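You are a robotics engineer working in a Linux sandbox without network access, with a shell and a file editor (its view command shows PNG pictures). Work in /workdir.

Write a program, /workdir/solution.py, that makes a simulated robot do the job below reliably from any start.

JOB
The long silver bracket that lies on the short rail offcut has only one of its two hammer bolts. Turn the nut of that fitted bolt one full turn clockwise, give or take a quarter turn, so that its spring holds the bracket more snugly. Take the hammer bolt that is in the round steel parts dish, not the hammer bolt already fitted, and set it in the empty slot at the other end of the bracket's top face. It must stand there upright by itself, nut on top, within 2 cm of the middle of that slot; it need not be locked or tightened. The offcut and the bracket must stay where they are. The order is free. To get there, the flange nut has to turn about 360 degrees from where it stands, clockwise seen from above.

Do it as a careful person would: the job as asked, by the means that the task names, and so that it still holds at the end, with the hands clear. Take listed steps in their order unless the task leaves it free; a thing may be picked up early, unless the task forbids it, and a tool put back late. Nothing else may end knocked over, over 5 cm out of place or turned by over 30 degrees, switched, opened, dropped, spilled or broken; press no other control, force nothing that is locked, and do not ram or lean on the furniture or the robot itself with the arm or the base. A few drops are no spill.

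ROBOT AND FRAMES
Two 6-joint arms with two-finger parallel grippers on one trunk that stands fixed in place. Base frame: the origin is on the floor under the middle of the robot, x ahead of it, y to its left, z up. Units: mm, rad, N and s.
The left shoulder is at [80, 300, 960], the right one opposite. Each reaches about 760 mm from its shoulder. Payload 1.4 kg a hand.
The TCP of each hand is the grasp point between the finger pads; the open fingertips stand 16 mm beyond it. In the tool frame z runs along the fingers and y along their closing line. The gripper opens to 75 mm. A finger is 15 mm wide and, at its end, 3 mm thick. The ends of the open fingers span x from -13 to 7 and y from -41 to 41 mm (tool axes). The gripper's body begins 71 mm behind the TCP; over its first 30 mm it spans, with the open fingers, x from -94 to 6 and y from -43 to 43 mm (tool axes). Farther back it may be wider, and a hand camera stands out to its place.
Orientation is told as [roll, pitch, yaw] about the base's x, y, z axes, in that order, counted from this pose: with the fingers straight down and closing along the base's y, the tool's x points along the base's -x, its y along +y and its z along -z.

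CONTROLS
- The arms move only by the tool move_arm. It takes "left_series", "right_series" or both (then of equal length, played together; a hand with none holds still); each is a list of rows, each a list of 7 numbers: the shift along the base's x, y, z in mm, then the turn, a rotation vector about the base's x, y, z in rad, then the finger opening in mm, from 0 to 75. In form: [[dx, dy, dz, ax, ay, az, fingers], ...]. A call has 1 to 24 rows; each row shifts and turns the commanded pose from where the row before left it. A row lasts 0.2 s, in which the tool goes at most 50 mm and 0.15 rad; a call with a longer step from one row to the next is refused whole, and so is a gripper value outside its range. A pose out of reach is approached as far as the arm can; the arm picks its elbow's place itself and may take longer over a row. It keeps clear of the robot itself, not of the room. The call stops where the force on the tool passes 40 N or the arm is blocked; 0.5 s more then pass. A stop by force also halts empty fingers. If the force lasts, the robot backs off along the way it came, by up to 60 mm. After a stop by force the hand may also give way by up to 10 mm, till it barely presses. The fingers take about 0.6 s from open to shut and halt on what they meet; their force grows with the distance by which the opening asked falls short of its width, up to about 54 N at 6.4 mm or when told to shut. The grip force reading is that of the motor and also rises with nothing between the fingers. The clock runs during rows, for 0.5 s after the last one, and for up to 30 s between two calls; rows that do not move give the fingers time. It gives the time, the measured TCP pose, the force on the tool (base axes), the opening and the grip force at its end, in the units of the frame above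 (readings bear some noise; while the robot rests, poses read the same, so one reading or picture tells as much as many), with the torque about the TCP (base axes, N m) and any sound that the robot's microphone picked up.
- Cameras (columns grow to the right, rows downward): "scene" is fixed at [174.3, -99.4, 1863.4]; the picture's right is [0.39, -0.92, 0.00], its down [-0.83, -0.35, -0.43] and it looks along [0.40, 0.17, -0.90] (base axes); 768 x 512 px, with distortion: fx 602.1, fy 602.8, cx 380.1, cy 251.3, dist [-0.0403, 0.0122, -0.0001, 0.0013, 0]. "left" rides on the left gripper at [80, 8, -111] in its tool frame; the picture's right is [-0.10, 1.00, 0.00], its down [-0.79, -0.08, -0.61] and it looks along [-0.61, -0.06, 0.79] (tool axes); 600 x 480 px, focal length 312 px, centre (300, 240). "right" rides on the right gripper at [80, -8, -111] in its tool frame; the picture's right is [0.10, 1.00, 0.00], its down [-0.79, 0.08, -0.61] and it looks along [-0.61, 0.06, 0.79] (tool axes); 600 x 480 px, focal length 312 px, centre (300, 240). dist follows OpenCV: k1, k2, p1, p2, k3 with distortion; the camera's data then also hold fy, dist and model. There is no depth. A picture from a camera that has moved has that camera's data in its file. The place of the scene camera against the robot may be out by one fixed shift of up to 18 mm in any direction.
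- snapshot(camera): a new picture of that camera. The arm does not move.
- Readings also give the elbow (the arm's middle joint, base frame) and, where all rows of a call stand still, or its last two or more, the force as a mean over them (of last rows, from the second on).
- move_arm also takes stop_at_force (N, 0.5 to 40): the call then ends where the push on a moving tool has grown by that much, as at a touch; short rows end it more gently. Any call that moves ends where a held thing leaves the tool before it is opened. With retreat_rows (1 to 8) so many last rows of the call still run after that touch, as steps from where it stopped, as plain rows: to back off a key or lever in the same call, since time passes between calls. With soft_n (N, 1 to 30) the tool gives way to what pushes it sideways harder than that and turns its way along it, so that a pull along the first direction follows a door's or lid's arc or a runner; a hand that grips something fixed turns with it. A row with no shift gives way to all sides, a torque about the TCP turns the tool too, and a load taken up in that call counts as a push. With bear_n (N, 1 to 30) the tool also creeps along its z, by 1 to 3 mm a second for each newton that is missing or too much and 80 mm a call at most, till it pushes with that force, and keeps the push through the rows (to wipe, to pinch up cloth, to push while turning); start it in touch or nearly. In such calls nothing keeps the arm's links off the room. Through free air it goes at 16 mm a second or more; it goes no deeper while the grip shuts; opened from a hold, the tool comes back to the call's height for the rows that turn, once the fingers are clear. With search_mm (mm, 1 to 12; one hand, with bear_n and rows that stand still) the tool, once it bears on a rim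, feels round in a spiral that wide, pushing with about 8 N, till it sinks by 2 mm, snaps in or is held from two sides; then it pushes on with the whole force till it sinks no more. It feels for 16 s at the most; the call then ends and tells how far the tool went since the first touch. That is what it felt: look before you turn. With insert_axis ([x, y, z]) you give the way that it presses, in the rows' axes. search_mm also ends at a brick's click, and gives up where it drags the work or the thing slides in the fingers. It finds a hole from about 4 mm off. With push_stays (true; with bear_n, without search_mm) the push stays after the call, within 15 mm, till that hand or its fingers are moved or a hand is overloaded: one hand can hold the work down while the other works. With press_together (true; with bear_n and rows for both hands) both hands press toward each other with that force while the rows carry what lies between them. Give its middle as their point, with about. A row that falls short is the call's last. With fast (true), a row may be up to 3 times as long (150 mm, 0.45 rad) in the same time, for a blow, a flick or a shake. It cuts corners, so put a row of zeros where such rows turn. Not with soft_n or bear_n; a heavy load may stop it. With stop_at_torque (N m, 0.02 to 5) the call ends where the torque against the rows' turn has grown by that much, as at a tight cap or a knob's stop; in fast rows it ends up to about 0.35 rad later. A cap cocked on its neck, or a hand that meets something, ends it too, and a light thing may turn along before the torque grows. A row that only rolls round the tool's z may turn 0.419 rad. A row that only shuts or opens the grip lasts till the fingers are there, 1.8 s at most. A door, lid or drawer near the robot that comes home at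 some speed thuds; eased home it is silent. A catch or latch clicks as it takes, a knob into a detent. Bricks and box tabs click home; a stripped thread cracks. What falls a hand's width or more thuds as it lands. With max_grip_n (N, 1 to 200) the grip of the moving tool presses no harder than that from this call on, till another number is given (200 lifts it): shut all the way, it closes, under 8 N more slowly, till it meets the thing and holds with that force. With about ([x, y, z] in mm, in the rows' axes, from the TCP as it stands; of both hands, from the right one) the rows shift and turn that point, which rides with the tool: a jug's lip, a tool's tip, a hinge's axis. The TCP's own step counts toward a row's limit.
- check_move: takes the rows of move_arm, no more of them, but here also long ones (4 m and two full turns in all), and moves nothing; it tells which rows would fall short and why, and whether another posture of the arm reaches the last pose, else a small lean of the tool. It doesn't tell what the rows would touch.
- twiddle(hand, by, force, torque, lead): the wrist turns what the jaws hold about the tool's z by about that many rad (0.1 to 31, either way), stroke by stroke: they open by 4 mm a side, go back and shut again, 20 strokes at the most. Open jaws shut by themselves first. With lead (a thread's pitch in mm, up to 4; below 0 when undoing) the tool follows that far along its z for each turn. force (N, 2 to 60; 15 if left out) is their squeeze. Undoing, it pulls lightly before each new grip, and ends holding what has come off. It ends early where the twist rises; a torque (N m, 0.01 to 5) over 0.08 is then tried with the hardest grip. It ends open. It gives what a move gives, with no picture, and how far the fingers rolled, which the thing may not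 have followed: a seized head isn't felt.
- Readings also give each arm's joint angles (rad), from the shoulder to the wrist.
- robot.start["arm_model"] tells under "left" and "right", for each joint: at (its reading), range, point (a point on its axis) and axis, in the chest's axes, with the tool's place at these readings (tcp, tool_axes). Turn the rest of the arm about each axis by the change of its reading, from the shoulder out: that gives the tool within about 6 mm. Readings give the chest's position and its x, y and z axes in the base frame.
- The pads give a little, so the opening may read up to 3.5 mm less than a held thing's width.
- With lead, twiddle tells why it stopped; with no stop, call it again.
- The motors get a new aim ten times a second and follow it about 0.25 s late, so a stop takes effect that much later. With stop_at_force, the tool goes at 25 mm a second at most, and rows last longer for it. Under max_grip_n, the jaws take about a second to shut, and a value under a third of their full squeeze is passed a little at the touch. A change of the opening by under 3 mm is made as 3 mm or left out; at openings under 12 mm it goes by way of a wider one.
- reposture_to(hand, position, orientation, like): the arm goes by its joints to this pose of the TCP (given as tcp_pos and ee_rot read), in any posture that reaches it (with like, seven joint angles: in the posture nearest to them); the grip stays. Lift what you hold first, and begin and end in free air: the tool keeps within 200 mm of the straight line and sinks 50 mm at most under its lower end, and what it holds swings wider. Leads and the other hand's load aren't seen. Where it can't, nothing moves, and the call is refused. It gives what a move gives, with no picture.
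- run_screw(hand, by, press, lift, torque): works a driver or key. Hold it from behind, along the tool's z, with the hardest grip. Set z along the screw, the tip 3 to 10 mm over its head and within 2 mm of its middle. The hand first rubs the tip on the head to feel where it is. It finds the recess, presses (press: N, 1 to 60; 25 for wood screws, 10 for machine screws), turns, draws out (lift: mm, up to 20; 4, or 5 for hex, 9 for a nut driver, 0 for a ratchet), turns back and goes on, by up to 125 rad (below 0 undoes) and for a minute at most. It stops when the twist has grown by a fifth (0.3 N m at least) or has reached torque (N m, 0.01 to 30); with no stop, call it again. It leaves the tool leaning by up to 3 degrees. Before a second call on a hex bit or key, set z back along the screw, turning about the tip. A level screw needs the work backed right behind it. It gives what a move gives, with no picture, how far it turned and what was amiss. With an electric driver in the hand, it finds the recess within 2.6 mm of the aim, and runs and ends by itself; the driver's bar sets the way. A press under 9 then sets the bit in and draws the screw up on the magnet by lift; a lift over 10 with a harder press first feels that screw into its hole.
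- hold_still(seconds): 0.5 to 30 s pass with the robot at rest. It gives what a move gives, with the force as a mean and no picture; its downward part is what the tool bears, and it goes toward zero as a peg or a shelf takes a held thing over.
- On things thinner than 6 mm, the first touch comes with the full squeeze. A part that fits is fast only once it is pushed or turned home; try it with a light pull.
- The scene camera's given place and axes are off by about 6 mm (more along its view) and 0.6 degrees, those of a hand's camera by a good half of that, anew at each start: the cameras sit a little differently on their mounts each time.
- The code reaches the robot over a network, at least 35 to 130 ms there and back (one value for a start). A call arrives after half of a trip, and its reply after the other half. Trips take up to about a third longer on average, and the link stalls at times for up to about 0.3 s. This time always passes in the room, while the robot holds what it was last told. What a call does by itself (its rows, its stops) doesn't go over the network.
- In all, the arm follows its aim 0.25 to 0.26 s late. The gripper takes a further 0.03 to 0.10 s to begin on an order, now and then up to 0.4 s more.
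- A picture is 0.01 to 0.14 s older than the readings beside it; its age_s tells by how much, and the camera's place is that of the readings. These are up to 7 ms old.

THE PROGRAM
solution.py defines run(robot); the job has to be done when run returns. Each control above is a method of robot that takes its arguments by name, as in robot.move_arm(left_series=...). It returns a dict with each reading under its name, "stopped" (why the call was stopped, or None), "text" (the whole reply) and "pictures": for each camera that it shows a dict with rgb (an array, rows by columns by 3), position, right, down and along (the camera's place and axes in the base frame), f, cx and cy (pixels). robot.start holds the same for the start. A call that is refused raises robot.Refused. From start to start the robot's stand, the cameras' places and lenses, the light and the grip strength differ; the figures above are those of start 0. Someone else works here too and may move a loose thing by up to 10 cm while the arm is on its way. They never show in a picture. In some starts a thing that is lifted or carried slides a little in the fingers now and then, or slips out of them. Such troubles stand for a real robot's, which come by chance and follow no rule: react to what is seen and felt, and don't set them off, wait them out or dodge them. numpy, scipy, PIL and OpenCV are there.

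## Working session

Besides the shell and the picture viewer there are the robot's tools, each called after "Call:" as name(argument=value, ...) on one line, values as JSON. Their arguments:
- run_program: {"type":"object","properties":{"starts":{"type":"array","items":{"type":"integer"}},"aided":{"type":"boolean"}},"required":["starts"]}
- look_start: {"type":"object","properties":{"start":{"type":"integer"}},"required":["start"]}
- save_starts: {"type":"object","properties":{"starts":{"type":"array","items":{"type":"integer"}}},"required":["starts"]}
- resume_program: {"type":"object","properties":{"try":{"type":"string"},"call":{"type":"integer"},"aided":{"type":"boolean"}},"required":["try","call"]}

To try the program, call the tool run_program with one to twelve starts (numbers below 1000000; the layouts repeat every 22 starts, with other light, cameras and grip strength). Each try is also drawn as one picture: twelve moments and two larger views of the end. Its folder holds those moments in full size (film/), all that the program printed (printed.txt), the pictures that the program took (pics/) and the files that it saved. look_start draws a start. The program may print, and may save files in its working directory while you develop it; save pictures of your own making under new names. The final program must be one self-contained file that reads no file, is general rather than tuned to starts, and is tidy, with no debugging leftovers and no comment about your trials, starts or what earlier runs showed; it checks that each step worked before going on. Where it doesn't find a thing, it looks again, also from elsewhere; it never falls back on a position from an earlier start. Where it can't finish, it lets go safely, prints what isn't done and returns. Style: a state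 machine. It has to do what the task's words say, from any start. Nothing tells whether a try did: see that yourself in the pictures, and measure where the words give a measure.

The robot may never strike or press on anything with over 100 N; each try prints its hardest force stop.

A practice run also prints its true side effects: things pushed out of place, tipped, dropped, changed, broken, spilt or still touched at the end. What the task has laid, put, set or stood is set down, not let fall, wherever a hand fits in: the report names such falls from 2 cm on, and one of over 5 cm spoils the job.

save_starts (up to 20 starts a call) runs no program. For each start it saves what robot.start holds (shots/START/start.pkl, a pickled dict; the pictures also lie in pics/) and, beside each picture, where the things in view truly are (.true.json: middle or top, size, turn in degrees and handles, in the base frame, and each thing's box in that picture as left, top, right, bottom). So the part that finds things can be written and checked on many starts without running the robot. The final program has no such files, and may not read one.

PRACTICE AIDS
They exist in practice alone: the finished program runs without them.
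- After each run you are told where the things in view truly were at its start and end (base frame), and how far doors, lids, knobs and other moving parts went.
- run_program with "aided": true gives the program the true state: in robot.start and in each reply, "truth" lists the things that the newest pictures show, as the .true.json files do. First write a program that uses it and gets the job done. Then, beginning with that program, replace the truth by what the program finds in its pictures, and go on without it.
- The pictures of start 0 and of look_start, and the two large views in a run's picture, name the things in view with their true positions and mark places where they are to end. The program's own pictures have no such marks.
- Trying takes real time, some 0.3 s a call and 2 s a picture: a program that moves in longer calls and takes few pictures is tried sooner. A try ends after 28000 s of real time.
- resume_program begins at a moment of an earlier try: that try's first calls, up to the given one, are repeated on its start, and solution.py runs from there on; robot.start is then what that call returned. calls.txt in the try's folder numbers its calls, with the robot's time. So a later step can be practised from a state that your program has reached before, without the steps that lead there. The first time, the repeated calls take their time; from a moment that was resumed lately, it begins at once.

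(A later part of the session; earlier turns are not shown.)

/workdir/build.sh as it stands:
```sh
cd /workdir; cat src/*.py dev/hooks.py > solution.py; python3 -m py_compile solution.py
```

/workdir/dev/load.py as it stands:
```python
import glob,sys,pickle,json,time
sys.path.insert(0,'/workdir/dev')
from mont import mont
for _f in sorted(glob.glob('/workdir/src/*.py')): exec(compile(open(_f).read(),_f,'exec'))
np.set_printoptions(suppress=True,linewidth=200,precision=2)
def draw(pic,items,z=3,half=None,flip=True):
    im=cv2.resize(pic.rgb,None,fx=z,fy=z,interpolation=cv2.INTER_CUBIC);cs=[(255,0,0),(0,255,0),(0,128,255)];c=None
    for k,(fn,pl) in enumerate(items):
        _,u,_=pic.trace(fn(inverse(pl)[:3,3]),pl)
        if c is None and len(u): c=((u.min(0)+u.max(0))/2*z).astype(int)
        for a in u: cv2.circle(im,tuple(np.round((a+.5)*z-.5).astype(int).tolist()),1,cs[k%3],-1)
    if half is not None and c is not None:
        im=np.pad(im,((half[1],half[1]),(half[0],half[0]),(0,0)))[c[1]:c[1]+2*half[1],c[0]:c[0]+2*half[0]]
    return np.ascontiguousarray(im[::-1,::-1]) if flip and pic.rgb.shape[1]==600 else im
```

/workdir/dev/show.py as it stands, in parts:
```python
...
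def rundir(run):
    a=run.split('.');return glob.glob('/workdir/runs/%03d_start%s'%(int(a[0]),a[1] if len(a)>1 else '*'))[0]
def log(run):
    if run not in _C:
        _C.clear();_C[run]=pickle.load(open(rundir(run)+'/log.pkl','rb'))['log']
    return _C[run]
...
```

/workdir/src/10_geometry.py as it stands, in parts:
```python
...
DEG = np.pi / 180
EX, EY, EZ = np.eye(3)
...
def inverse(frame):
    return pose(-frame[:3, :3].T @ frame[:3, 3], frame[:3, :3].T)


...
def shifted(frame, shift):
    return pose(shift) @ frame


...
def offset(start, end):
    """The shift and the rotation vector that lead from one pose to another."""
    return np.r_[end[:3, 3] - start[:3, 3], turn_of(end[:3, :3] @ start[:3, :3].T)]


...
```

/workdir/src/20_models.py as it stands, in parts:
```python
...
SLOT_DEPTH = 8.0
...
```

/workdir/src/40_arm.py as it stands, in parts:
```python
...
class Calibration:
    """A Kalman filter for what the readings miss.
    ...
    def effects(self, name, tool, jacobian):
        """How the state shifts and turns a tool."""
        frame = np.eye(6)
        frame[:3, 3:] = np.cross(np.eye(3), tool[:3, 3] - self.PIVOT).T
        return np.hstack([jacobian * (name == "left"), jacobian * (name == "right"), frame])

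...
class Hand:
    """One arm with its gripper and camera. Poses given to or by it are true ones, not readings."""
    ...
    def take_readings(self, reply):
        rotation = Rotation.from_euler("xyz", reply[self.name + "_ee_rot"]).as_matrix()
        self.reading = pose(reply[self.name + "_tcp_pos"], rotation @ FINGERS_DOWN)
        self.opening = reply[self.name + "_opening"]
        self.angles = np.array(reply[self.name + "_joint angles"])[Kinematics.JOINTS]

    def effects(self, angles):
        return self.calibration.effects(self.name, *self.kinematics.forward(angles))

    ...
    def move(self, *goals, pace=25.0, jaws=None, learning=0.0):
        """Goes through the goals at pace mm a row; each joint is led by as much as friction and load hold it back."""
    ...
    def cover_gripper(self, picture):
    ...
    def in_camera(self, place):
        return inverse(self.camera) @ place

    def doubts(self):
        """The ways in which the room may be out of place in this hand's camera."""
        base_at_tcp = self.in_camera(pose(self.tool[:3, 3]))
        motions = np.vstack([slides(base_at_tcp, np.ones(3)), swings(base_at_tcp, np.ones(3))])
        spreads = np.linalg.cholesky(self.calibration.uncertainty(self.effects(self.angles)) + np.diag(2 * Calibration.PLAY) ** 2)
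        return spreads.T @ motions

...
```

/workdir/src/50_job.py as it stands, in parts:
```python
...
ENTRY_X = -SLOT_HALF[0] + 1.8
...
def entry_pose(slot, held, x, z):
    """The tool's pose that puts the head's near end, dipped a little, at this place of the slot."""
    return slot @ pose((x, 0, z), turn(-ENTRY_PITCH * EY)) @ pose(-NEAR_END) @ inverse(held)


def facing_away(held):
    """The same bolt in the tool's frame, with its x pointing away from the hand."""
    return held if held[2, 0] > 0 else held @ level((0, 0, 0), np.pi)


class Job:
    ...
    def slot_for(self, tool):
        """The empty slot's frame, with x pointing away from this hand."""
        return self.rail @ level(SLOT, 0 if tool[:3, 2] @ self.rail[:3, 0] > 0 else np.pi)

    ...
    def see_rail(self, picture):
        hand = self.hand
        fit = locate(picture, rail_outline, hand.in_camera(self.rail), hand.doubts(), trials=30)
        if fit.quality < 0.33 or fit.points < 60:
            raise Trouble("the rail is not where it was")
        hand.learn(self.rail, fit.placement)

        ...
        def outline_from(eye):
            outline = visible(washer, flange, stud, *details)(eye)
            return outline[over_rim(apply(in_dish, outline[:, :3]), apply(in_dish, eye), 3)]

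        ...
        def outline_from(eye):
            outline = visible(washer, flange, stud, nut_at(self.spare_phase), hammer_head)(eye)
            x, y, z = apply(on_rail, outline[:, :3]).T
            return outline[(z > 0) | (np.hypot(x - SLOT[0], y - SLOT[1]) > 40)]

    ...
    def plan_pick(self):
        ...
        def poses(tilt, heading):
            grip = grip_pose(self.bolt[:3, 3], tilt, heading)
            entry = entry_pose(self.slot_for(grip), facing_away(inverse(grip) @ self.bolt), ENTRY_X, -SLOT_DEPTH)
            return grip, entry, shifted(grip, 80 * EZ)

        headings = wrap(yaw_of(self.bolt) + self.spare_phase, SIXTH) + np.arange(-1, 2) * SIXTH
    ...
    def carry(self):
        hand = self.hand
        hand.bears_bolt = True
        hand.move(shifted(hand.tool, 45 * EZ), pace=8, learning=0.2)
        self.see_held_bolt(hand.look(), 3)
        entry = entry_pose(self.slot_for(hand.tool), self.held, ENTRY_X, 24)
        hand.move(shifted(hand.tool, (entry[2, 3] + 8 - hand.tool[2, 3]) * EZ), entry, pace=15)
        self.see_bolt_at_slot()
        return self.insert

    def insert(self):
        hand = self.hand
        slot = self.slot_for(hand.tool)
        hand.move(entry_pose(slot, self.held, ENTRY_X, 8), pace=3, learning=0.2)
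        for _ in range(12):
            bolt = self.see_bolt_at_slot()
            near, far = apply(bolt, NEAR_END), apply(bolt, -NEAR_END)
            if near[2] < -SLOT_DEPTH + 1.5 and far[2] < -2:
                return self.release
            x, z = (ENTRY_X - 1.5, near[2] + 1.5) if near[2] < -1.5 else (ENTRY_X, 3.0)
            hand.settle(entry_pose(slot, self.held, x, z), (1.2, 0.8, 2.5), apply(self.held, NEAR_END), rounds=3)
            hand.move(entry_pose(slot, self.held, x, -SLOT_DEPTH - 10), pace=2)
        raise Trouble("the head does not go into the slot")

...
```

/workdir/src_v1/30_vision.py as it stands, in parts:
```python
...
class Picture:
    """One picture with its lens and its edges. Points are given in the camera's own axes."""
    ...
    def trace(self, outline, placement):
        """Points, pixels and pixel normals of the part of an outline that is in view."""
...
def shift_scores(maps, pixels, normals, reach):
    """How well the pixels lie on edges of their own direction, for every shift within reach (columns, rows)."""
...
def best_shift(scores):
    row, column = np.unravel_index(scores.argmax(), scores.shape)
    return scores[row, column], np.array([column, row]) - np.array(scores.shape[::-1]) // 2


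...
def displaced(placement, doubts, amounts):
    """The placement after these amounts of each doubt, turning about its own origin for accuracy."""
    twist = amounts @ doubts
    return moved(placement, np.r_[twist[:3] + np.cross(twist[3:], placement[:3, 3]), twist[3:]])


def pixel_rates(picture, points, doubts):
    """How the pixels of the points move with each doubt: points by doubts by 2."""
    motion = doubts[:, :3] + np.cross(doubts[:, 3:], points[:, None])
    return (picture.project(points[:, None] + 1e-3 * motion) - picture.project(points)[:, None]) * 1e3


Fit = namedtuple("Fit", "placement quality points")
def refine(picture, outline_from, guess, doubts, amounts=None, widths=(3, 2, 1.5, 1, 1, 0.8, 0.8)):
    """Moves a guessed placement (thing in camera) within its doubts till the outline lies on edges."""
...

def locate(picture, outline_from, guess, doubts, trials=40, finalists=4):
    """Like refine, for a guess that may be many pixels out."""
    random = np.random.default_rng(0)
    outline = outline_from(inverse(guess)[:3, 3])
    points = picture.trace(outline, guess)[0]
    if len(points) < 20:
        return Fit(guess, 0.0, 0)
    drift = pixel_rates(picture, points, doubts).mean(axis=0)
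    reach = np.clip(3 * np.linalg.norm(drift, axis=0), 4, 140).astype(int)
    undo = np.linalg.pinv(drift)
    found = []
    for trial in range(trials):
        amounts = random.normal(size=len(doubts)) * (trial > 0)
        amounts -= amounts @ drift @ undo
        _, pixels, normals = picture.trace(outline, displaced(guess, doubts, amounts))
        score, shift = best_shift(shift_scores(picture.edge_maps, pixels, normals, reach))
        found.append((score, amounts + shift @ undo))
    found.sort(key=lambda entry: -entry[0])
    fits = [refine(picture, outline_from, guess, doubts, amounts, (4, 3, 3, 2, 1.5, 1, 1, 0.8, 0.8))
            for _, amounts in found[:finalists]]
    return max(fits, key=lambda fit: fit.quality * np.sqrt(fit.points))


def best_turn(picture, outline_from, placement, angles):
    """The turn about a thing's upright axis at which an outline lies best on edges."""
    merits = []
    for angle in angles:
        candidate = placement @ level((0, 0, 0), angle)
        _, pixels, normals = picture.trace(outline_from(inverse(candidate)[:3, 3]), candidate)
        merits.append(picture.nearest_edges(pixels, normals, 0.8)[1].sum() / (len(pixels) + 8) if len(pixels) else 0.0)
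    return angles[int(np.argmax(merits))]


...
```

Call:
run_program(starts=[6,7,8,9,10,11,12,13,14,15], aided=true)

```text
start 6: the program ran to its end; ended at 155 s after 100 calls; force stops 0; side effects: bolt nut is still touched; picture: runs/017_start6/film.png
truly, at the start (base frame, mm): flange nut middle [585.0, 212.0, 976.0], turned to 0.0 degrees (shut 0.0, open 1438.0); hammer bolt middle [610.0, -70.0, 890.0], turned 180.0 degrees; long bracket middle [569.0, 162.0, 916.0], turned 90.0 degrees; rail offcut middle [585.0, 212.0, 900.0], turned 90.0 degrees; hammer bolt middle [585.0, 212.0, 962.0], turned -180.0 degrees; sprung washer middle [585.0, 212.0, 961.0], slid to 11.0 (shut 0.0, open 18.0); sprung washer middle [610.0, -70.0, 878.0], slid to -0.0 (shut 0.0, open 18.0); flange nut middle [610.0, -70.0, 904.0], turned to 0.0 degrees (shut 0.0, open 1438.0); steel parts dish middle [610.0, -70.0, 871.0], turned 180.0 degrees; ring spanner middle [797.0, 304.0, 854.0], turned -168.0 degrees; marker pen middle [810.0, 220.0, 859.0], turned -155.0 degrees; short bracket middle [770.0, 80.0, 856.0], turned -110.0 degrees
truly, at the end (base frame, mm): flange nut middle [585.0, 212.0, 974.0], turned to 362.7 degrees (shut 0.0, open 1438.0); hammer bolt middle [609.0, -69.0, 931.0], turned -179.0 degrees; long bracket middle [569.0, 162.0, 916.0], turned 90.0 degrees; flange nut middle [609.0, -69.0, 945.0], turned to 0.0 degrees (shut 0.0, open 1438.0); sprung washer middle [609.0, -69.0, 919.0], slid to -0.0 (shut 0.0, open 18.0); steel parts dish middle [610.0, -70.0, 871.0], turned -180.0 degrees; short bracket middle [770.0, 80.0, 856.0], turned -110.0 degrees; sprung washer middle [585.0, 212.0, 961.0], slid to 11.0 (shut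 0.0, open 18.0); hammer bolt middle [585.0, 212.0, 962.0], turned 179.0 degrees; rail offcut middle [585.0, 212.0, 900.0], turned 90.0 degrees; marker pen middle [810.0, 220.0, 859.0], turned -155.0 degrees; ring spanner middle [797.0, 304.0, 854.0], turned -168.0 degrees
truly, parts that move: flange nut turns from 0 (shut) to 1438 (open) degrees: 0 at the start, 0 to 93.8 on the way, 93.8 at the end; sprung washer slides from 0 (shut) to 18 (open) mm: 11 at the start, -0 to 11 on the way, 11 at the end; flange nut turns from 0 (shut) to 1438 (open) degrees: 0 at the start, 0 to 0 on the way, 0 at the end; flange nut turns from 0 (shut) to 1438 (open) degrees: 123.4 at the start, 123.4 to 306.4 on the way, 306.4 at the end; flange nut turns from 0 (shut) to 1438 (open) degrees: 334.6 at the start, 334.6 to 362.7 on the way, 362.7 at the end; flange nut turns from 0 (shut) to 1438 (open) degrees: -0 at the start, -0 to -0 on the way, -0 at the end; flange nut turns from 0 (shut) to 1438 (open) degrees: 0 at the start, 0 to 0 on the way, 0 at the end
Not done: the right arm does not reach that far

start 7: the program ran to its end; ended at 206 s after 130 calls; force stops 0; side effects: none; picture: runs/017_start7/film.png
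truly, at the start (base frame, mm): flange nut middle [535.0, 112.0, 976.0], turned to 0.0 degrees (shut 0.0, open 1438.0); hammer bolt middle [560.0, -170.0, 890.0], turned 180.0 degrees; long bracket middle [519.0, 62.0, 916.0], turned 90.0 degrees; sprung washer middle [560.0, -170.0, 878.0], slid to -0.0 (shut 0.0, open 18.0); flange nut middle [560.0, -170.0, 904.0], turned to 0.0 degrees (shut 0.0, open 1438.0); steel parts dish middle [560.0, -170.0, 871.0], turned 180.0 degrees; rail offcut middle [535.0, 112.0, 900.0], turned 90.0 degrees; hammer bolt middle [535.0, 112.0, 962.0], turned -180.0 degrees; sprung washer middle [535.0, 112.0, 961.0], slid to 11.0 (shut 0.0, open 18.0); short bracket middle [720.0, -20.0, 856.0], turned -110.0 degrees
truly, at the end (base frame, mm): flange nut middle [535.0, 112.0, 974.0], turned to 360.4 degrees (shut 0.0, open 1438.0); hammer bolt middle [534.0, 12.0, 976.0], turned -179.0 degrees; long bracket middle [519.0, 62.0, 916.0], turned 90.0 degrees; sprung washer middle [535.0, 112.0, 961.0], slid to 11.0 (shut 0.0, open 18.0); hammer bolt middle [535.0, 112.0, 962.0], turned 179.0 degrees; rail offcut middle [535.0, 112.0, 900.0], turned 90.0 degrees; steel parts dish middle [560.0, -170.0, 871.0], turned -180.0 degrees; flange nut middle [534.0, 12.0, 990.0], turned to 0.1 degrees (shut 0.0, open 1438.0); sprung washer middle [534.0, 12.0, 964.0], slid to -0.0 (shut 0.0, open 18.0)
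truly, parts that move: flange nut turns from 0 (shut) to 1438 (open) degrees: 0 at the start, 0 to 79.8 on the way, 79.8 at the end; sprung washer slides from 0 (shut) to 18 (open) mm: -0 at the start, -0 to 11 on the way, -0 at the end; flange nut turns from 0 (shut) to 1438 (open) degrees: 0 at the start, 0 to 0 on the way, 0 at the end; flange nut turns from 0 (shut) to 1438 (open) degrees: 109.8 at the start, 109.8 to 290.3 on the way, 290.3 at the end; flange nut turns from 0 (shut) to 1438 (open) degrees: 319.4 at the start, 319.4 to 360.4 on the way, 360.4 at the end; flange nut turns from 0 (shut) to 1438 (open) degrees: 0 at the start, 0 to 0 on the way, 0 at the end; flange nut turns from 0 (shut) to 1438 (open) degrees: 0 at the start, 0 to 0 on the way, 0 at the end; flange nut turns from 0 (shut) to 1438 (open) degrees: 0 at the start, 0 to 0 on the way, 0 at the end

start 8: the program ran to its end; ended at 170 s after 105 calls; force stops 0; side effects: bolt nut is still touched; picture: runs/017_start8/film.png
truly, at the start (base frame, mm): flange nut middle [535.0, 162.0, 976.0], turned to 0.0 degrees (shut 0.0, open 1438.0); hammer bolt middle [560.0, -120.0, 890.0], turned 180.0 degrees; long bracket middle [519.0, 112.0, 916.0], turned 90.0 degrees; sprung washer middle [560.0, -120.0, 878.0], slid to -0.0 (shut 0.0, open 18.0); flange nut middle [560.0, -120.0, 904.0], turned to 0.0 degrees (shut 0.0, open 1438.0); steel parts dish middle [560.0, -120.0, 871.0], turned 180.0 degrees; rail offcut middle [535.0, 162.0, 900.0], turned 90.0 degrees; hammer bolt middle [535.0, 162.0, 962.0], turned -180.0 degrees; sprung washer middle [535.0, 162.0, 961.0], slid to 11.0 (shut 0.0, open 18.0); ring spanner middle [747.0, 254.0, 854.0], turned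 -168.0 degrees
truly, at the end (base frame, mm): flange nut middle [535.0, 162.0, 974.0], turned to 361.5 degrees (shut 0.0, open 1438.0); hammer bolt middle [560.0, -120.0, 932.0], turned -178.0 degrees; long bracket middle [519.0, 112.0, 916.0], turned 90.0 degrees; flange nut middle [560.0, -120.0, 946.0], turned to 0.0 degrees (shut 0.0, open 1438.0); sprung washer middle [560.0, -120.0, 920.0], slid to -0.0 (shut 0.0, open 18.0); steel parts dish middle [560.0, -120.0, 871.0], turned -180.0 degrees; short bracket middle [720.0, 30.0, 856.0], turned -110.0 degrees; sprung washer middle [535.0, 162.0, 961.0], slid to 11.0 (shut 0.0, open 18.0); hammer bolt middle [535.0, 162.0, 962.0], turned 179.0 degrees; rail offcut middle [535.0, 162.0, 900.0], turned 90.0 degrees; marker pen middle [760.0, 170.0, 859.0], turned -155.0 degrees; ring spanner middle [747.0, 254.0, 854.0], turned -168.0 degrees
truly, parts that move: flange nut turns from 0 (shut) to 1438 (open) degrees: 0 at the start, 0 to 101.7 on the way, 101.7 at the end; sprung washer slides from 0 (shut) to 18 (open) mm: -0 at the start, -0 to 11 on the way, 11 at the end; flange nut turns from 0 (shut) to 1438 (open) degrees: 0 at the start, 0 to 0 on the way, 0 at the end; flange nut turns from 0 (shut) to 1438 (open) degrees: 133 at the start, 133 to 284.7 on the way, 284.7 at the end; flange nut turns from 0 (shut) to 1438 (open) degrees: 314.3 at the start, 314.3 to 361.6 on the way, 361.5 at the end; flange nut turns from 0 (shut) to 1438 (open) degrees: 0 at the start, 0 to 0 on the way, 0 at the end
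Not done: the right arm does not reach that far

start 9: the program ran to its end; ended at 208 s after 131 calls; force stops 0; side effects: none; picture: runs/017_start9/film.png
truly, at the start (base frame, mm): flange nut middle [535.0, 112.0, 976.0], turned to 0.0 degrees (shut 0.0, open 1438.0); hammer bolt middle [560.0, -170.0, 890.0], turned 180.0 degrees; long bracket middle [519.0, 62.0, 916.0], turned 90.0 degrees; sprung washer middle [560.0, -170.0, 878.0], slid to -0.0 (shut 0.0, open 18.0); flange nut middle [560.0, -170.0, 904.0], turned to 0.0 degrees (shut 0.0, open 1438.0); steel parts dish middle [560.0, -170.0, 871.0], turned 180.0 degrees; rail offcut middle [535.0, 112.0, 900.0], turned 90.0 degrees; hammer bolt middle [535.0, 112.0, 962.0], turned -180.0 degrees; sprung washer middle [535.0, 112.0, 961.0], slid to 11.0 (shut 0.0, open 18.0); short bracket middle [720.0, -20.0, 856.0], turned -110.0 degrees
truly, at the end (base frame, mm): flange nut middle [535.0, 112.0, 974.0], turned to 360.0 degrees (shut 0.0, open 1438.0); hammer bolt middle [533.0, 12.0, 976.0], turned 180.0 degrees; long bracket middle [519.0, 62.0, 916.0], turned 90.0 degrees; sprung washer middle [535.0, 112.0, 961.0], slid to 11.0 (shut 0.0, open 18.0); hammer bolt middle [535.0, 112.0, 962.0], turned 179.0 degrees; rail offcut middle [535.0, 112.0, 900.0], turned 90.0 degrees; steel parts dish middle [560.0, -170.0, 871.0], turned -180.0 degrees; flange nut middle [533.0, 12.0, 990.0], turned to 0.1 degrees (shut 0.0, open 1438.0); sprung washer middle [533.0, 12.0, 964.0], slid to -0.0 (shut 0.0, open 18.0)
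truly, parts that move: flange nut turns from 0 (shut) to 1438 (open) degrees: 0 at the start, 0 to 77.7 on the way, 77.7 at the end; sprung washer slides from 0 (shut) to 18 (open) mm: -0 at the start, -0 to 11 on the way, -0 at the end; flange nut turns from 0 (shut) to 1438 (open) degrees: 0 at the start, 0 to 0 on the way, -0 at the end; flange nut turns from 0 (shut) to 1438 (open) degrees: 107.4 at the start, 107.4 to 289.1 on the way, 289.1 at the end; flange nut turns from 0 (shut) to 1438 (open) degrees: 318.7 at the start, 318.7 to 360 on the way, 360 at the end; flange nut turns from 0 (shut) to 1438 (open) degrees: 0 at the start, 0 to 0 on the way, 0 at the end; flange nut turns from 0 (shut) to 1438 (open) degrees: 0 at the start, 0 to 0 on the way, 0 at the end; flange nut turns from 0 (shut) to 1438 (open) degrees: 0 at the start, 0 to 0 on the way, 0 at the end

start 10: the program ran to its end; ended at 206 s after 129 calls; force stops 0; side effects: none; picture: runs/017_start10/film.png
truly, at the start (base frame, mm): flange nut middle [535.0, 162.0, 976.0], turned to 0.0 degrees (shut 0.0, open 1438.0); hammer bolt middle [560.0, -120.0, 890.0], turned 180.0 degrees; long bracket middle [519.0, 112.0, 916.0], turned 90.0 degrees; sprung washer middle [560.0, -120.0, 878.0], slid to -0.0 (shut 0.0, open 18.0); flange nut middle [560.0, -120.0, 904.0], turned to 0.0 degrees (shut 0.0, open 1438.0); steel parts dish middle [560.0, -120.0, 871.0], turned 180.0 degrees; rail offcut middle [535.0, 162.0, 900.0], turned 90.0 degrees; hammer bolt middle [535.0, 162.0, 962.0], turned -180.0 degrees; sprung washer middle [535.0, 162.0, 961.0], slid to 11.0 (shut 0.0, open 18.0); ring spanner middle [747.0, 254.0, 854.0], turned -168.0 degrees
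truly, at the end (base frame, mm): flange nut middle [535.0, 161.0, 974.0], turned to 362.3 degrees (shut 0.0, open 1438.0); hammer bolt middle [533.0, 63.0, 976.0], turned -180.0 degrees; long bracket middle [519.0, 112.0, 916.0], turned 90.0 degrees; sprung washer middle [535.0, 161.0, 961.0], slid to 11.0 (shut 0.0, open 18.0); hammer bolt middle [535.0, 161.0, 962.0], turned 180.0 degrees; rail offcut middle [535.0, 162.0, 900.0], turned 90.0 degrees; flange nut middle [533.0, 63.0, 990.0], turned to 0.3 degrees (shut 0.0, open 1438.0); sprung washer middle [533.0, 63.0, 964.0], slid to -0.0 (shut 0.0, open 18.0); steel parts dish middle [560.0, -120.0, 871.0], turned -180.0 degrees
truly, parts that move: flange nut turns from 0 (shut) to 1438 (open) degrees: 0 at the start, 0 to 101.7 on the way, 101.7 at the end; sprung washer slides from 0 (shut) to 18 (open) mm: -0 at the start, -0 to 11 on the way, -0 at the end; flange nut turns from 0 (shut) to 1438 (open) degrees: 0 at the start, 0 to 0 on the way, 0 at the end; flange nut turns from 0 (shut) to 1438 (open) degrees: 132.4 at the start, 132.4 to 252.9 on the way, 252.9 at the end; flange nut turns from 0 (shut) to 1438 (open) degrees: 253.1 at the start, 253.1 to 282.6 on the way, 282.6 at the end; flange nut turns from 0 (shut) to 1438 (open) degrees: 312.4 at the start, 312.4 to 362.3 on the way, 362.3 at the end; flange nut turns from 0 (shut) to 1438 (open) degrees: 0 at the start, 0 to 0 on the way, 0 at the end; flange nut turns from 0 (shut) to 1438 (open) degrees: 0 at the start, 0 to 0 on the way, 0 at the end

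start 11: the program ran to its end; ended at 10 s after 4 calls; force stops 0; side effects: none; picture: runs/017_start11/film.png
truly, at the start (base frame, mm): flange nut middle [535.0, 112.0, 976.0], turned to 0.0 degrees (shut 0.0, open 1438.0); hammer bolt middle [560.0, -170.0, 890.0], turned 180.0 degrees; long bracket middle [519.0, 62.0, 916.0], turned 90.0 degrees; sprung washer middle [560.0, -170.0, 878.0], slid to -0.0 (shut 0.0, open 18.0); flange nut middle [560.0, -170.0, 904.0], turned to 0.0 degrees (shut 0.0, open 1438.0); steel parts dish middle [560.0, -170.0, 871.0], turned 180.0 degrees; rail offcut middle [535.0, 112.0, 900.0], turned 90.0 degrees; hammer bolt middle [535.0, 112.0, 962.0], turned -180.0 degrees; sprung washer middle [535.0, 112.0, 961.0], slid to 11.0 (shut 0.0, open 18.0); short bracket middle [720.0, -20.0, 856.0], turned -110.0 degrees
truly, at the end (base frame, mm): flange nut middle [535.0, 112.0, 976.0], turned to 0.0 degrees (shut 0.0, open 1438.0); hammer bolt middle [560.0, -170.0, 890.0], turned 180.0 degrees; long bracket middle [519.0, 62.0, 916.0], turned 90.0 degrees; sprung washer middle [535.0, 112.0, 961.0], slid to 11.0 (shut 0.0, open 18.0); hammer bolt middle [535.0, 112.0, 962.0], turned -180.0 degrees; rail offcut middle [535.0, 112.0, 900.0], turned 90.0 degrees; sprung washer middle [560.0, -170.0, 878.0], slid to -0.0 (shut 0.0, open 18.0); flange nut middle [560.0, -170.0, 904.0], turned to 0.0 degrees (shut 0.0, open 1438.0); steel parts dish middle [560.0, -170.0, 871.0], turned 180.0 degrees; short bracket middle [720.0, -20.0, 856.0], turned -110.0 degrees; ring spanner middle [747.0, 204.0, 854.0], turned -168.0 degrees; marker pen middle [760.0, 120.0, 859.0], turned -155.0 degrees
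truly, parts that move: flange nut turns from 0 (shut) to 1438 (open) degrees: 0 at the start, 0 to 0 on the way, 0 at the end; sprung washer slides from 0 (shut) to 18 (open) mm: -0 at the start, -0 to 11 on the way, -0 at the end; flange nut turns from 0 (shut) to 1438 (open) degrees: 0 at the start, 0 to 0 on the way, 0 at the end
Not done: the rail is not where it was

start 12: the program ran to its end; ended at 196 s after 119 calls; force stops 0; side effects: none; picture: runs/017_start12/film.png
truly, at the start (base frame, mm): flange nut middle [535.0, 162.0, 976.0], turned to 0.0 degrees (shut 0.0, open 1438.0); hammer bolt middle [560.0, -120.0, 890.0], turned 180.0 degrees; long bracket middle [519.0, 112.0, 916.0], turned 90.0 degrees; sprung washer middle [560.0, -120.0, 878.0], slid to -0.0 (shut 0.0, open 18.0); flange nut middle [560.0, -120.0, 904.0], turned to 0.0 degrees (shut 0.0, open 1438.0); steel parts dish middle [560.0, -120.0, 871.0], turned 180.0 degrees; rail offcut middle [535.0, 162.0, 900.0], turned 90.0 degrees; hammer bolt middle [535.0, 162.0, 962.0], turned -180.0 degrees; sprung washer middle [535.0, 162.0, 961.0], slid to 11.0 (shut 0.0, open 18.0); ring spanner middle [747.0, 254.0, 854.0], turned -168.0 degrees
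truly, at the end (base frame, mm): flange nut middle [535.0, 162.0, 974.0], turned to 360.1 degrees (shut 0.0, open 1438.0); hammer bolt middle [533.0, 62.0, 976.0], turned -180.0 degrees; long bracket middle [519.0, 112.0, 916.0], turned 90.0 degrees; sprung washer middle [535.0, 162.0, 961.0], slid to 11.0 (shut 0.0, open 18.0); hammer bolt middle [535.0, 162.0, 962.0], turned 179.0 degrees; rail offcut middle [535.0, 162.0, 900.0], turned 90.0 degrees; flange nut middle [533.0, 62.0, 990.0], turned to -0.0 degrees (shut 0.0, open 1438.0); sprung washer middle [533.0, 62.0, 964.0], slid to -0.0 (shut 0.0, open 18.0); steel parts dish middle [560.0, -120.0, 871.0], turned -180.0 degrees; ring spanner middle [747.0, 254.0, 854.0], turned -168.0 degrees
truly, parts that move: flange nut turns from 0 (shut) to 1438 (open) degrees: 0 at the start, 0 to 74.4 on the way, 74.4 at the end; sprung washer slides from 0 (shut) to 18 (open) mm: -0 at the start, -0 to 11 on the way, -0 at the end; flange nut turns from 0 (shut) to 1438 (open) degrees: 0 at the start, 0 to 0 on the way, -0 at the end; flange nut turns from 0 (shut) to 1438 (open) degrees: 103.8 at the start, 103.8 to 283.4 on the way, 283.4 at the end; flange nut turns from 0 (shut) to 1438 (open) degrees: 313 at the start, 313 to 360.1 on the way, 360.1 at the end; flange nut turns from 0 (shut) to 1438 (open) degrees: 0 at the start, 0 to 0 on the way, 0 at the end; flange nut turns from 0 (shut) to 1438 (open) degrees: 0 at the start, 0 to 0 on the way, 0 at the end; flange nut turns from 0 (shut) to 1438 (open) degrees: 0 at the start, 0 to 0 on the way, 0 at the end

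start 13: the program ran to its end; ended at 219 s after 141 calls; force stops 0; side effects: none; picture: runs/017_start13/film.png
truly, at the start (base frame, mm): flange nut middle [535.0, 162.0, 976.0], turned to 0.0 degrees (shut 0.0, open 1438.0); hammer bolt middle [560.0, -120.0, 890.0], turned 180.0 degrees; long bracket middle [519.0, 112.0, 916.0], turned 90.0 degrees; sprung washer middle [560.0, -120.0, 878.0], slid to -0.0 (shut 0.0, open 18.0); flange nut middle [560.0, -120.0, 904.0], turned to 0.0 degrees (shut 0.0, open 1438.0); steel parts dish middle [560.0, -120.0, 871.0], turned 180.0 degrees; rail offcut middle [535.0, 162.0, 900.0], turned 90.0 degrees; hammer bolt middle [535.0, 162.0, 962.0], turned -180.0 degrees; sprung washer middle [535.0, 162.0, 961.0], slid to 11.0 (shut 0.0, open 18.0); ring spanner middle [747.0, 254.0, 854.0], turned -168.0 degrees
truly, at the end (base frame, mm): flange nut middle [534.0, 162.0, 974.0], turned to 362.9 degrees (shut 0.0, open 1438.0); hammer bolt middle [533.0, 62.0, 976.0], turned 180.0 degrees; long bracket middle [519.0, 112.0, 916.0], turned 90.0 degrees; sprung washer middle [534.0, 162.0, 961.0], slid to 11.0 (shut 0.0, open 18.0); hammer bolt middle [534.0, 162.0, 962.0], turned -180.0 degrees; rail offcut middle [535.0, 162.0, 900.0], turned 90.0 degrees; flange nut middle [533.0, 62.0, 990.0], turned to 0.1 degrees (shut 0.0, open 1438.0); sprung washer middle [533.0, 62.0, 964.0], slid to -0.0 (shut 0.0, open 18.0); steel parts dish middle [560.0, -120.0, 871.0], turned -180.0 degrees
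truly, parts that move: flange nut turns from 0 (shut) to 1438 (open) degrees: 0 at the start, 0 to 101.7 on the way, 101.7 at the end; sprung washer slides from 0 (shut) to 18 (open) mm: -0 at the start, -0 to 11 on the way, -0 at the end; flange nut turns from 0 (shut) to 1438 (open) degrees: 0 at the start, 0 to 0 on the way, -0 at the end; flange nut turns from 0 (shut) to 1438 (open) degrees: 131.5 at the start, 131.5 to 252.7 on the way, 252.7 at the end; flange nut turns from 0 (shut) to 1438 (open) degrees: 254.2 at the start, 254.2 to 284.2 on the way, 284.2 at the end; flange nut turns from 0 (shut) to 1438 (open) degrees: 313.4 at the start, 313.4 to 362.9 on the way, 362.9 at the end; flange nut turns from 0 (shut) to 1438 (open) degrees: 0 at the start, 0 to 0 on the way, 0 at the end; flange nut turns from 0 (shut) to 1438 (open) degrees: 0 at the start, 0 to 0 on the way, 0 at the end

start 14: the program ran to its end; ended at 204 s after 124 calls; force stops 0; side effects: none; picture: runs/017_start14/film.png
truly, at the start (base frame, mm): flange nut middle [535.0, 162.0, 976.0], turned to 0.0 degrees (shut 0.0, open 1438.0); hammer bolt middle [560.0, -120.0, 890.0], turned 180.0 degrees; long bracket middle [519.0, 112.0, 916.0], turned 90.0 degrees; sprung washer middle [560.0, -120.0, 878.0], slid to -0.0 (shut 0.0, open 18.0); flange nut middle [560.0, -120.0, 904.0], turned to 0.0 degrees (shut 0.0, open 1438.0); steel parts dish middle [560.0, -120.0, 871.0], turned 180.0 degrees; rail offcut middle [535.0, 162.0, 900.0], turned 90.0 degrees; hammer bolt middle [535.0, 162.0, 962.0], turned -180.0 degrees; sprung washer middle [535.0, 162.0, 961.0], slid to 11.0 (shut 0.0, open 18.0); ring spanner middle [747.0, 254.0, 854.0], turned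 -168.0 degrees
truly, at the end (base frame, mm): flange nut middle [535.0, 162.0, 974.0], turned to 361.9 degrees (shut 0.0, open 1438.0); hammer bolt middle [533.0, 62.0, 976.0], turned 180.0 degrees; long bracket middle [519.0, 112.0, 916.0], turned 90.0 degrees; sprung washer middle [535.0, 162.0, 961.0], slid to 11.0 (shut 0.0, open 18.0); hammer bolt middle [535.0, 162.0, 962.0], turned 179.0 degrees; rail offcut middle [535.0, 162.0, 900.0], turned 90.0 degrees; flange nut middle [533.0, 62.0, 990.0], turned to 0.5 degrees (shut 0.0, open 1438.0); sprung washer middle [533.0, 62.0, 964.0], slid to -0.0 (shut 0.0, open 18.0); steel parts dish middle [560.0, -120.0, 871.0], turned -180.0 degrees
truly, parts that move: flange nut turns from 0 (shut) to 1438 (open) degrees: 0 at the start, 0 to 102.5 on the way, 102.5 at the end; sprung washer slides from 0 (shut) to 18 (open) mm: -0 at the start, -0 to 11 on the way, -0 at the end; flange nut turns from 0 (shut) to 1438 (open) degrees: 0 at the start, 0 to 0 on the way, 0 at the end; flange nut turns from 0 (shut) to 1438 (open) degrees: 132.4 at the start, 132.3 to 283.5 on the way, 283.5 at the end; flange nut turns from 0 (shut) to 1438 (open) degrees: 312.7 at the start, 312.7 to 361.9 on the way, 361.9 at the end; flange nut turns from 0 (shut) to 1438 (open) degrees: 0 at the start, 0 to 0 on the way, 0 at the end; flange nut turns from 0 (shut) to 1438 (open) degrees: 0 at the start, 0 to 0 on the way, 0 at the end; flange nut turns from 0 (shut) to 1438 (open) degrees: 0 at the start, 0 to 0 on the way, 0 at the end

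start 15: the program ran to its end; ended at 206 s after 127 calls; force stops 0; side effects: none; picture: runs/017_start15/film.png
truly, at the start (base frame, mm): flange nut middle [535.0, 162.0, 976.0], turned to 0.0 degrees (shut 0.0, open 1438.0); hammer bolt middle [560.0, -120.0, 890.0], turned 180.0 degrees; long bracket middle [519.0, 112.0, 916.0], turned 90.0 degrees; sprung washer middle [560.0, -120.0, 878.0], slid to -0.0 (shut 0.0, open 18.0); flange nut middle [560.0, -120.0, 904.0], turned to 0.0 degrees (shut 0.0, open 1438.0); steel parts dish middle [560.0, -120.0, 871.0], turned 180.0 degrees; rail offcut middle [535.0, 162.0, 900.0], turned 90.0 degrees; hammer bolt middle [535.0, 162.0, 962.0], turned -180.0 degrees; sprung washer middle [535.0, 162.0, 961.0], slid to 11.0 (shut 0.0, open 18.0); ring spanner middle [747.0, 254.0, 854.0], turned -168.0 degrees
truly, at the end (base frame, mm): flange nut middle [535.0, 162.0, 974.0], turned to 362.5 degrees (shut 0.0, open 1438.0); hammer bolt middle [533.0, 62.0, 976.0], turned 179.0 degrees; long bracket middle [519.0, 112.0, 916.0], turned 90.0 degrees; sprung washer middle [535.0, 162.0, 961.0], slid to 11.0 (shut 0.0, open 18.0); hammer bolt middle [535.0, 162.0, 962.0], turned 180.0 degrees; rail offcut middle [535.0, 162.0, 900.0], turned 90.0 degrees; flange nut middle [533.0, 62.0, 990.0], turned to 0.0 degrees (shut 0.0, open 1438.0); sprung washer middle [533.0, 62.0, 964.0], slid to -0.0 (shut 0.0, open 18.0); steel parts dish middle [560.0, -120.0, 871.0], turned -180.0 degrees
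truly, parts that move: flange nut turns from 0 (shut) to 1438 (open) degrees: 0 at the start, 0 to 102.8 on the way, 102.8 at the end; sprung washer slides from 0 (shut) to 18 (open) mm: -0 at the start, -0 to 11 on the way, -0 at the end; flange nut turns from 0 (shut) to 1438 (open) degrees: 0 at the start, 0 to 0 on the way, -0 at the end; flange nut turns from 0 (shut) to 1438 (open) degrees: 132.6 at the start, 132.6 to 284.3 on the way, 284.3 at the end; flange nut turns from 0 (shut) to 1438 (open) degrees: 313.3 at the start, 313.3 to 362.5 on the way, 362.5 at the end; flange nut turns from 0 (shut) to 1438 (open) degrees: 0 at the start, 0 to 0 on the way, 0 at the end; flange nut turns from 0 (shut) to 1438 (open) degrees: 0 at the start, 0 to 0 on the way, 0 at the end; flange nut turns from 0 (shut) to 1438 (open) degrees: 0 at the start, 0 to 0 on the way, 0 at the end
```

```bash
cd /workdir && cat runs/017_start11/notes.txt | cut -c1-200; echo; for s in 6 8; do tail -5 runs/017_start$s/notes.txt | cut -c1-200; echo; grep plan runs/017_start$s/notes.txt; done; grep -h "SOUND\|STOPPED" runs/017_*/notes.txt; python3 dev/show.py 2 0 17.11:4
```

```text
[0] == survey
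[0] == find_nut
[1] moved [-1.5  0.9  1.7] [ 0.1 -0.3  0.2] elbow 1.88 [1.2, 0.2, -1.5] [0.04, -0.03, 0.01]
[2] moved [ 0.4  0.3 -2.8] [ 0.1 -0.   0.2] elbow 1.20 [-4.3, 3.5, -4.0] [-0.01, -0.07, -0.06]
[4] mount q 0.76/106 [ 3.2 -1.6 -1.3] [ 0.1  0.  -0. ]
[4] TROUBLE in find_nut the rail is not where it was q 0.26/402

[97] jaws 0 16.60 [-1.4, -0.4, 1.9] [-0.05, 0.09, -0.04] [([610.0, -69.0, 890.0], -180.0, 1)]
[97] == carry
[98] moved [-1.4 -0.9 -3.5] [-0.2  0.5 -0. ] elbow 1.44 [0.6, -0.6, -3.3] [0.05, -0.02, -0.01]
[100] held q 0.42/144 [ 5.16  0.11 13.5 ] [-1.06 -2.63  0.73] 16.60 [([609.0, -69.0, 931.0], -179.0, 1)]
[100] TROUBLE in move the right arm does not reach that far 

[87] plan right 62.00 11.20
[102] jaws 0 16.60 [0.9, 0.1, -0.8] [0.06, -0.05, 0.05] [([560.0, -120.0, 890.0], -179.0, 0)]
[102] == carry
[103] moved [ 0.2 -0.  -2.6] [-0.1  0.1 -0. ] elbow 1.45 [0.4, -0.4, -3.5] [0.02, -0.07, 0.08]
[105] held q 0.35/141 [ 5.57 -0.16 15.72] [-1.42 -1.53 -1.61] 16.60 [([560.0, -120.0, 932.0], -178.0, 0)]
[105] TROUBLE in move the right arm does not reach that far 

[90] plan right 44.00 12.62
```

View /workdir/v/a.png

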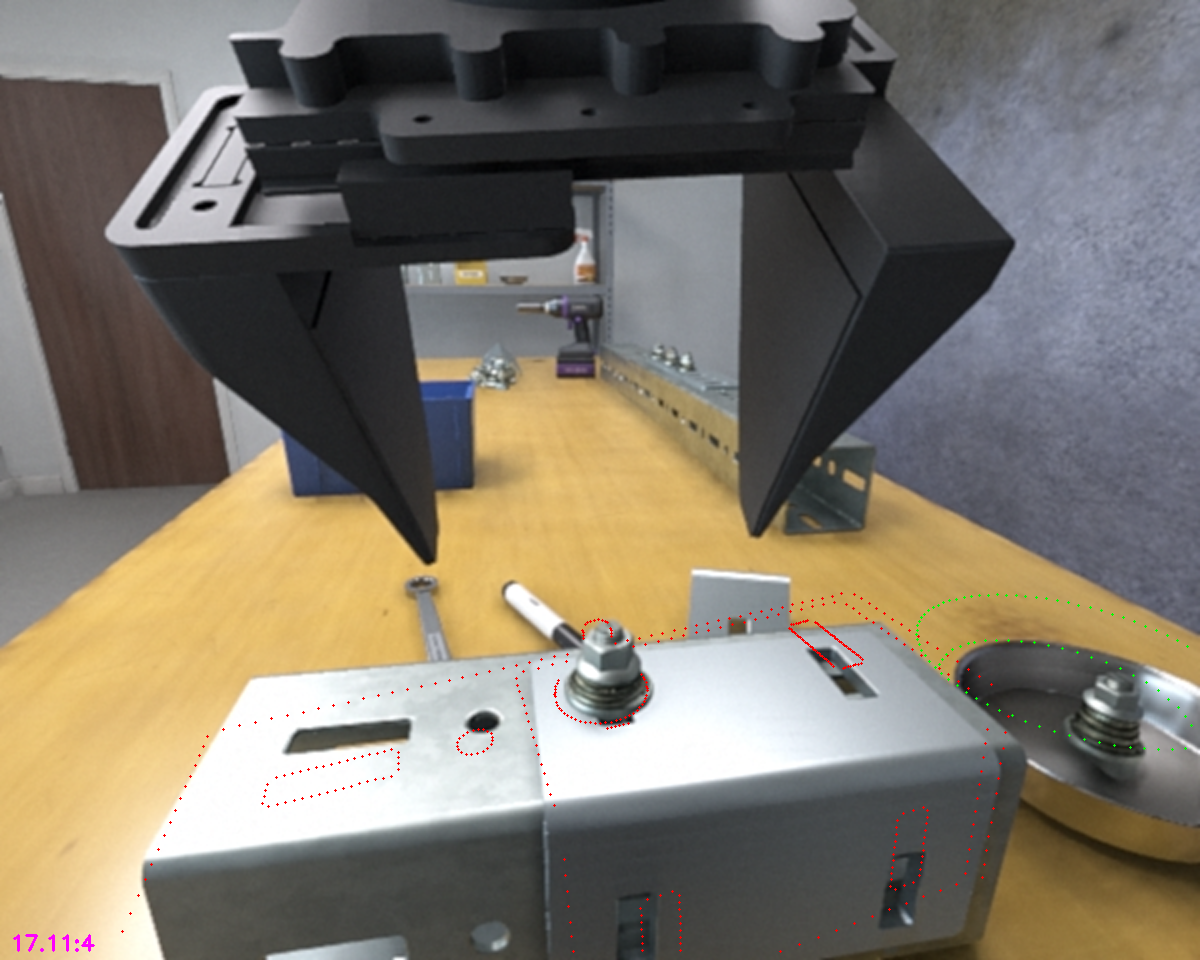

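```bash
cd /workdir && python3 - <<'E'
s=open('src/30_vision.py').read()
a=s.index('def locate(');b=s.index('def best_turn')
s=s[:a]+'''def locate(picture, outline_from, guess, doubts, trials=12, finalists=4):
    """Like refine, for a guess that may be many pixels out: tries ever closer about the best placements so far."""
    random = np.random.default_rng(0)
    outline = outline_from(inverse(guess)[:3, 3])
    points = picture.trace(outline, guess)[0]
    if len(points) < 20:
        return Fit(guess, 0.0, 0)
    drift = pixel_rates(picture, points, doubts).mean(axis=0)
    reach = np.clip(3.5 * np.linalg.norm(drift, axis=0), 4, 140).astype(int)
    undo = np.linalg.pinv(drift)

    def attempt(amounts, reach):
        _, pixels, normals = picture.trace(outline, displaced(guess, doubts, amounts))
        score, shift = best_shift(shift_scores(picture.edge_maps, pixels, normals, reach))
        return score, amounts + shift @ undo

    def stir(spread):
        amounts = spread * random.normal(size=len(doubts))
        return amounts - amounts @ drift @ undo

    found = sorted((attempt(stir(1.3 * (trial > 0)), reach) for trial in range(trials)), key=lambda entry: -entry[0])
    fits = []
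    for best in found[:finalists]:
        for spread in np.geomspace(0.8, 0.2, trials):
            best = max(best, attempt(best[1] + stir(spread), np.minimum(reach, 12)), key=lambda entry: entry[0])
        fits.append(refine(picture, outline_from, guess, doubts, best[1], (4, 3, 2, 1.5, 1, 1, 0.8, 0.8)))
    return max(fits, key=lambda fit: fit.quality * np.sqrt(fit.points))


'''+s[b:]
open('src/30_vision.py','w').write(s)
E
cat > dev/l1.py <<'E'
from show import *
class R: pass
rng=np.random.default_rng(1);T=int(sys.argv[1]);F=int(sys.argv[2]);tot=ok=0;t0=time.time()
for s in (6,7,8,9,10,12,13,14,15):
    run='17.%d'%s;d=pickle.load(open(rundir(run)+'/log.pkl','rb'));L=d['log']
    r=R();r.start=d['start'];res=[]
    first=[next(e for e in L if e['call']=='snapshot' and e['kw']['camera']==c) for c in('left','right')]
    for e in first:
        nm=e['kw']['camera'];H=Hand(r,nm,Calibration());H.take_readings(L[e['n']-2]);nx=L[e['n']]
        H.mount=nx['hands'][nm]['mount'];p=Picture(e['pics'][nm]);H.cover_gripper(p);rail=nx['job']['rail'];err=nx['hands'][nm]['error']
        H.remainder=err;true=H.in_camera(rail)
        for k in range(4):
            x=rng.normal(size=18)*np.sqrt(np.diag(H.calibration.covariance))*1.5
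            H.remainder=err+H.effects(H.angles)@x
            f=locate(p,rail_outline,H.in_camera(rail),H.doubts(),trials=T,finalists=F)
            o=offset(true,f.placement);g=np.linalg.norm(o[:3])<3 and np.linalg.norm(o[3:])<1*DEG;tot+=1;ok+=g
            if not g: res.append('%s q%.2f %s'%(nm,f.quality,np.round((H.remainder-err)*[1,1,1,57,57,57])))
    print(s,res)
print(ok,tot,(time.time()-t0)/tot)
E
python3 dev/l1.py 40 4
```

```text
6 []
7 []
8 []
9 ['right q0.18 [ 19. -22.  40.   7.  -3.  -1.]']
10 []
12 ['left q0.19 [ -1.  10.  27.   2. -10.  -8.]']
13 []
14 []
15 ['right q0.22 [-0. 14. 34.  7. -1.  3.]']
69 72 0.43074533343315125
```

```bash
cd /workdir && python3 - <<'E'
s=open('src/50_job.py').read()
s=s.replace("hand.doubts(), trials=30)","hand.doubts(), trials=40)")
s=s.replace("""            entry = entry_pose(self.slot_for(grip), facing_away(inverse(grip) @ self.bolt), ENTRY_X, -SLOT_DEPTH)
            return grip, entry, shifted(grip, 80 * EZ)
""","""            slot, held = self.slot_for(grip), facing_away(inverse(grip) @ self.bolt)
            return grip, shifted(grip, 80 * EZ), entry_pose(slot, held, ENTRY_X, 0), entry_pose(slot, held, ENTRY_X, -SLOT_DEPTH)
""")
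s=s.replace("entry = entry_pose(self.slot_for(hand.tool), self.held, ENTRY_X, 24)","entry = entry_pose(self.slot_for(hand.tool), self.held, ENTRY_X - 22, 20)")
s=s.replace("hand.move(entry_pose(slot, self.held, ENTRY_X, 8), pace=3, learning=0.2)","hand.move(entry_pose(slot, self.held, ENTRY_X, 7), pace=3, learning=0.2)")
open('src/50_job.py','w').write(s)
E
sh build.sh
```

```text
(no output)
```

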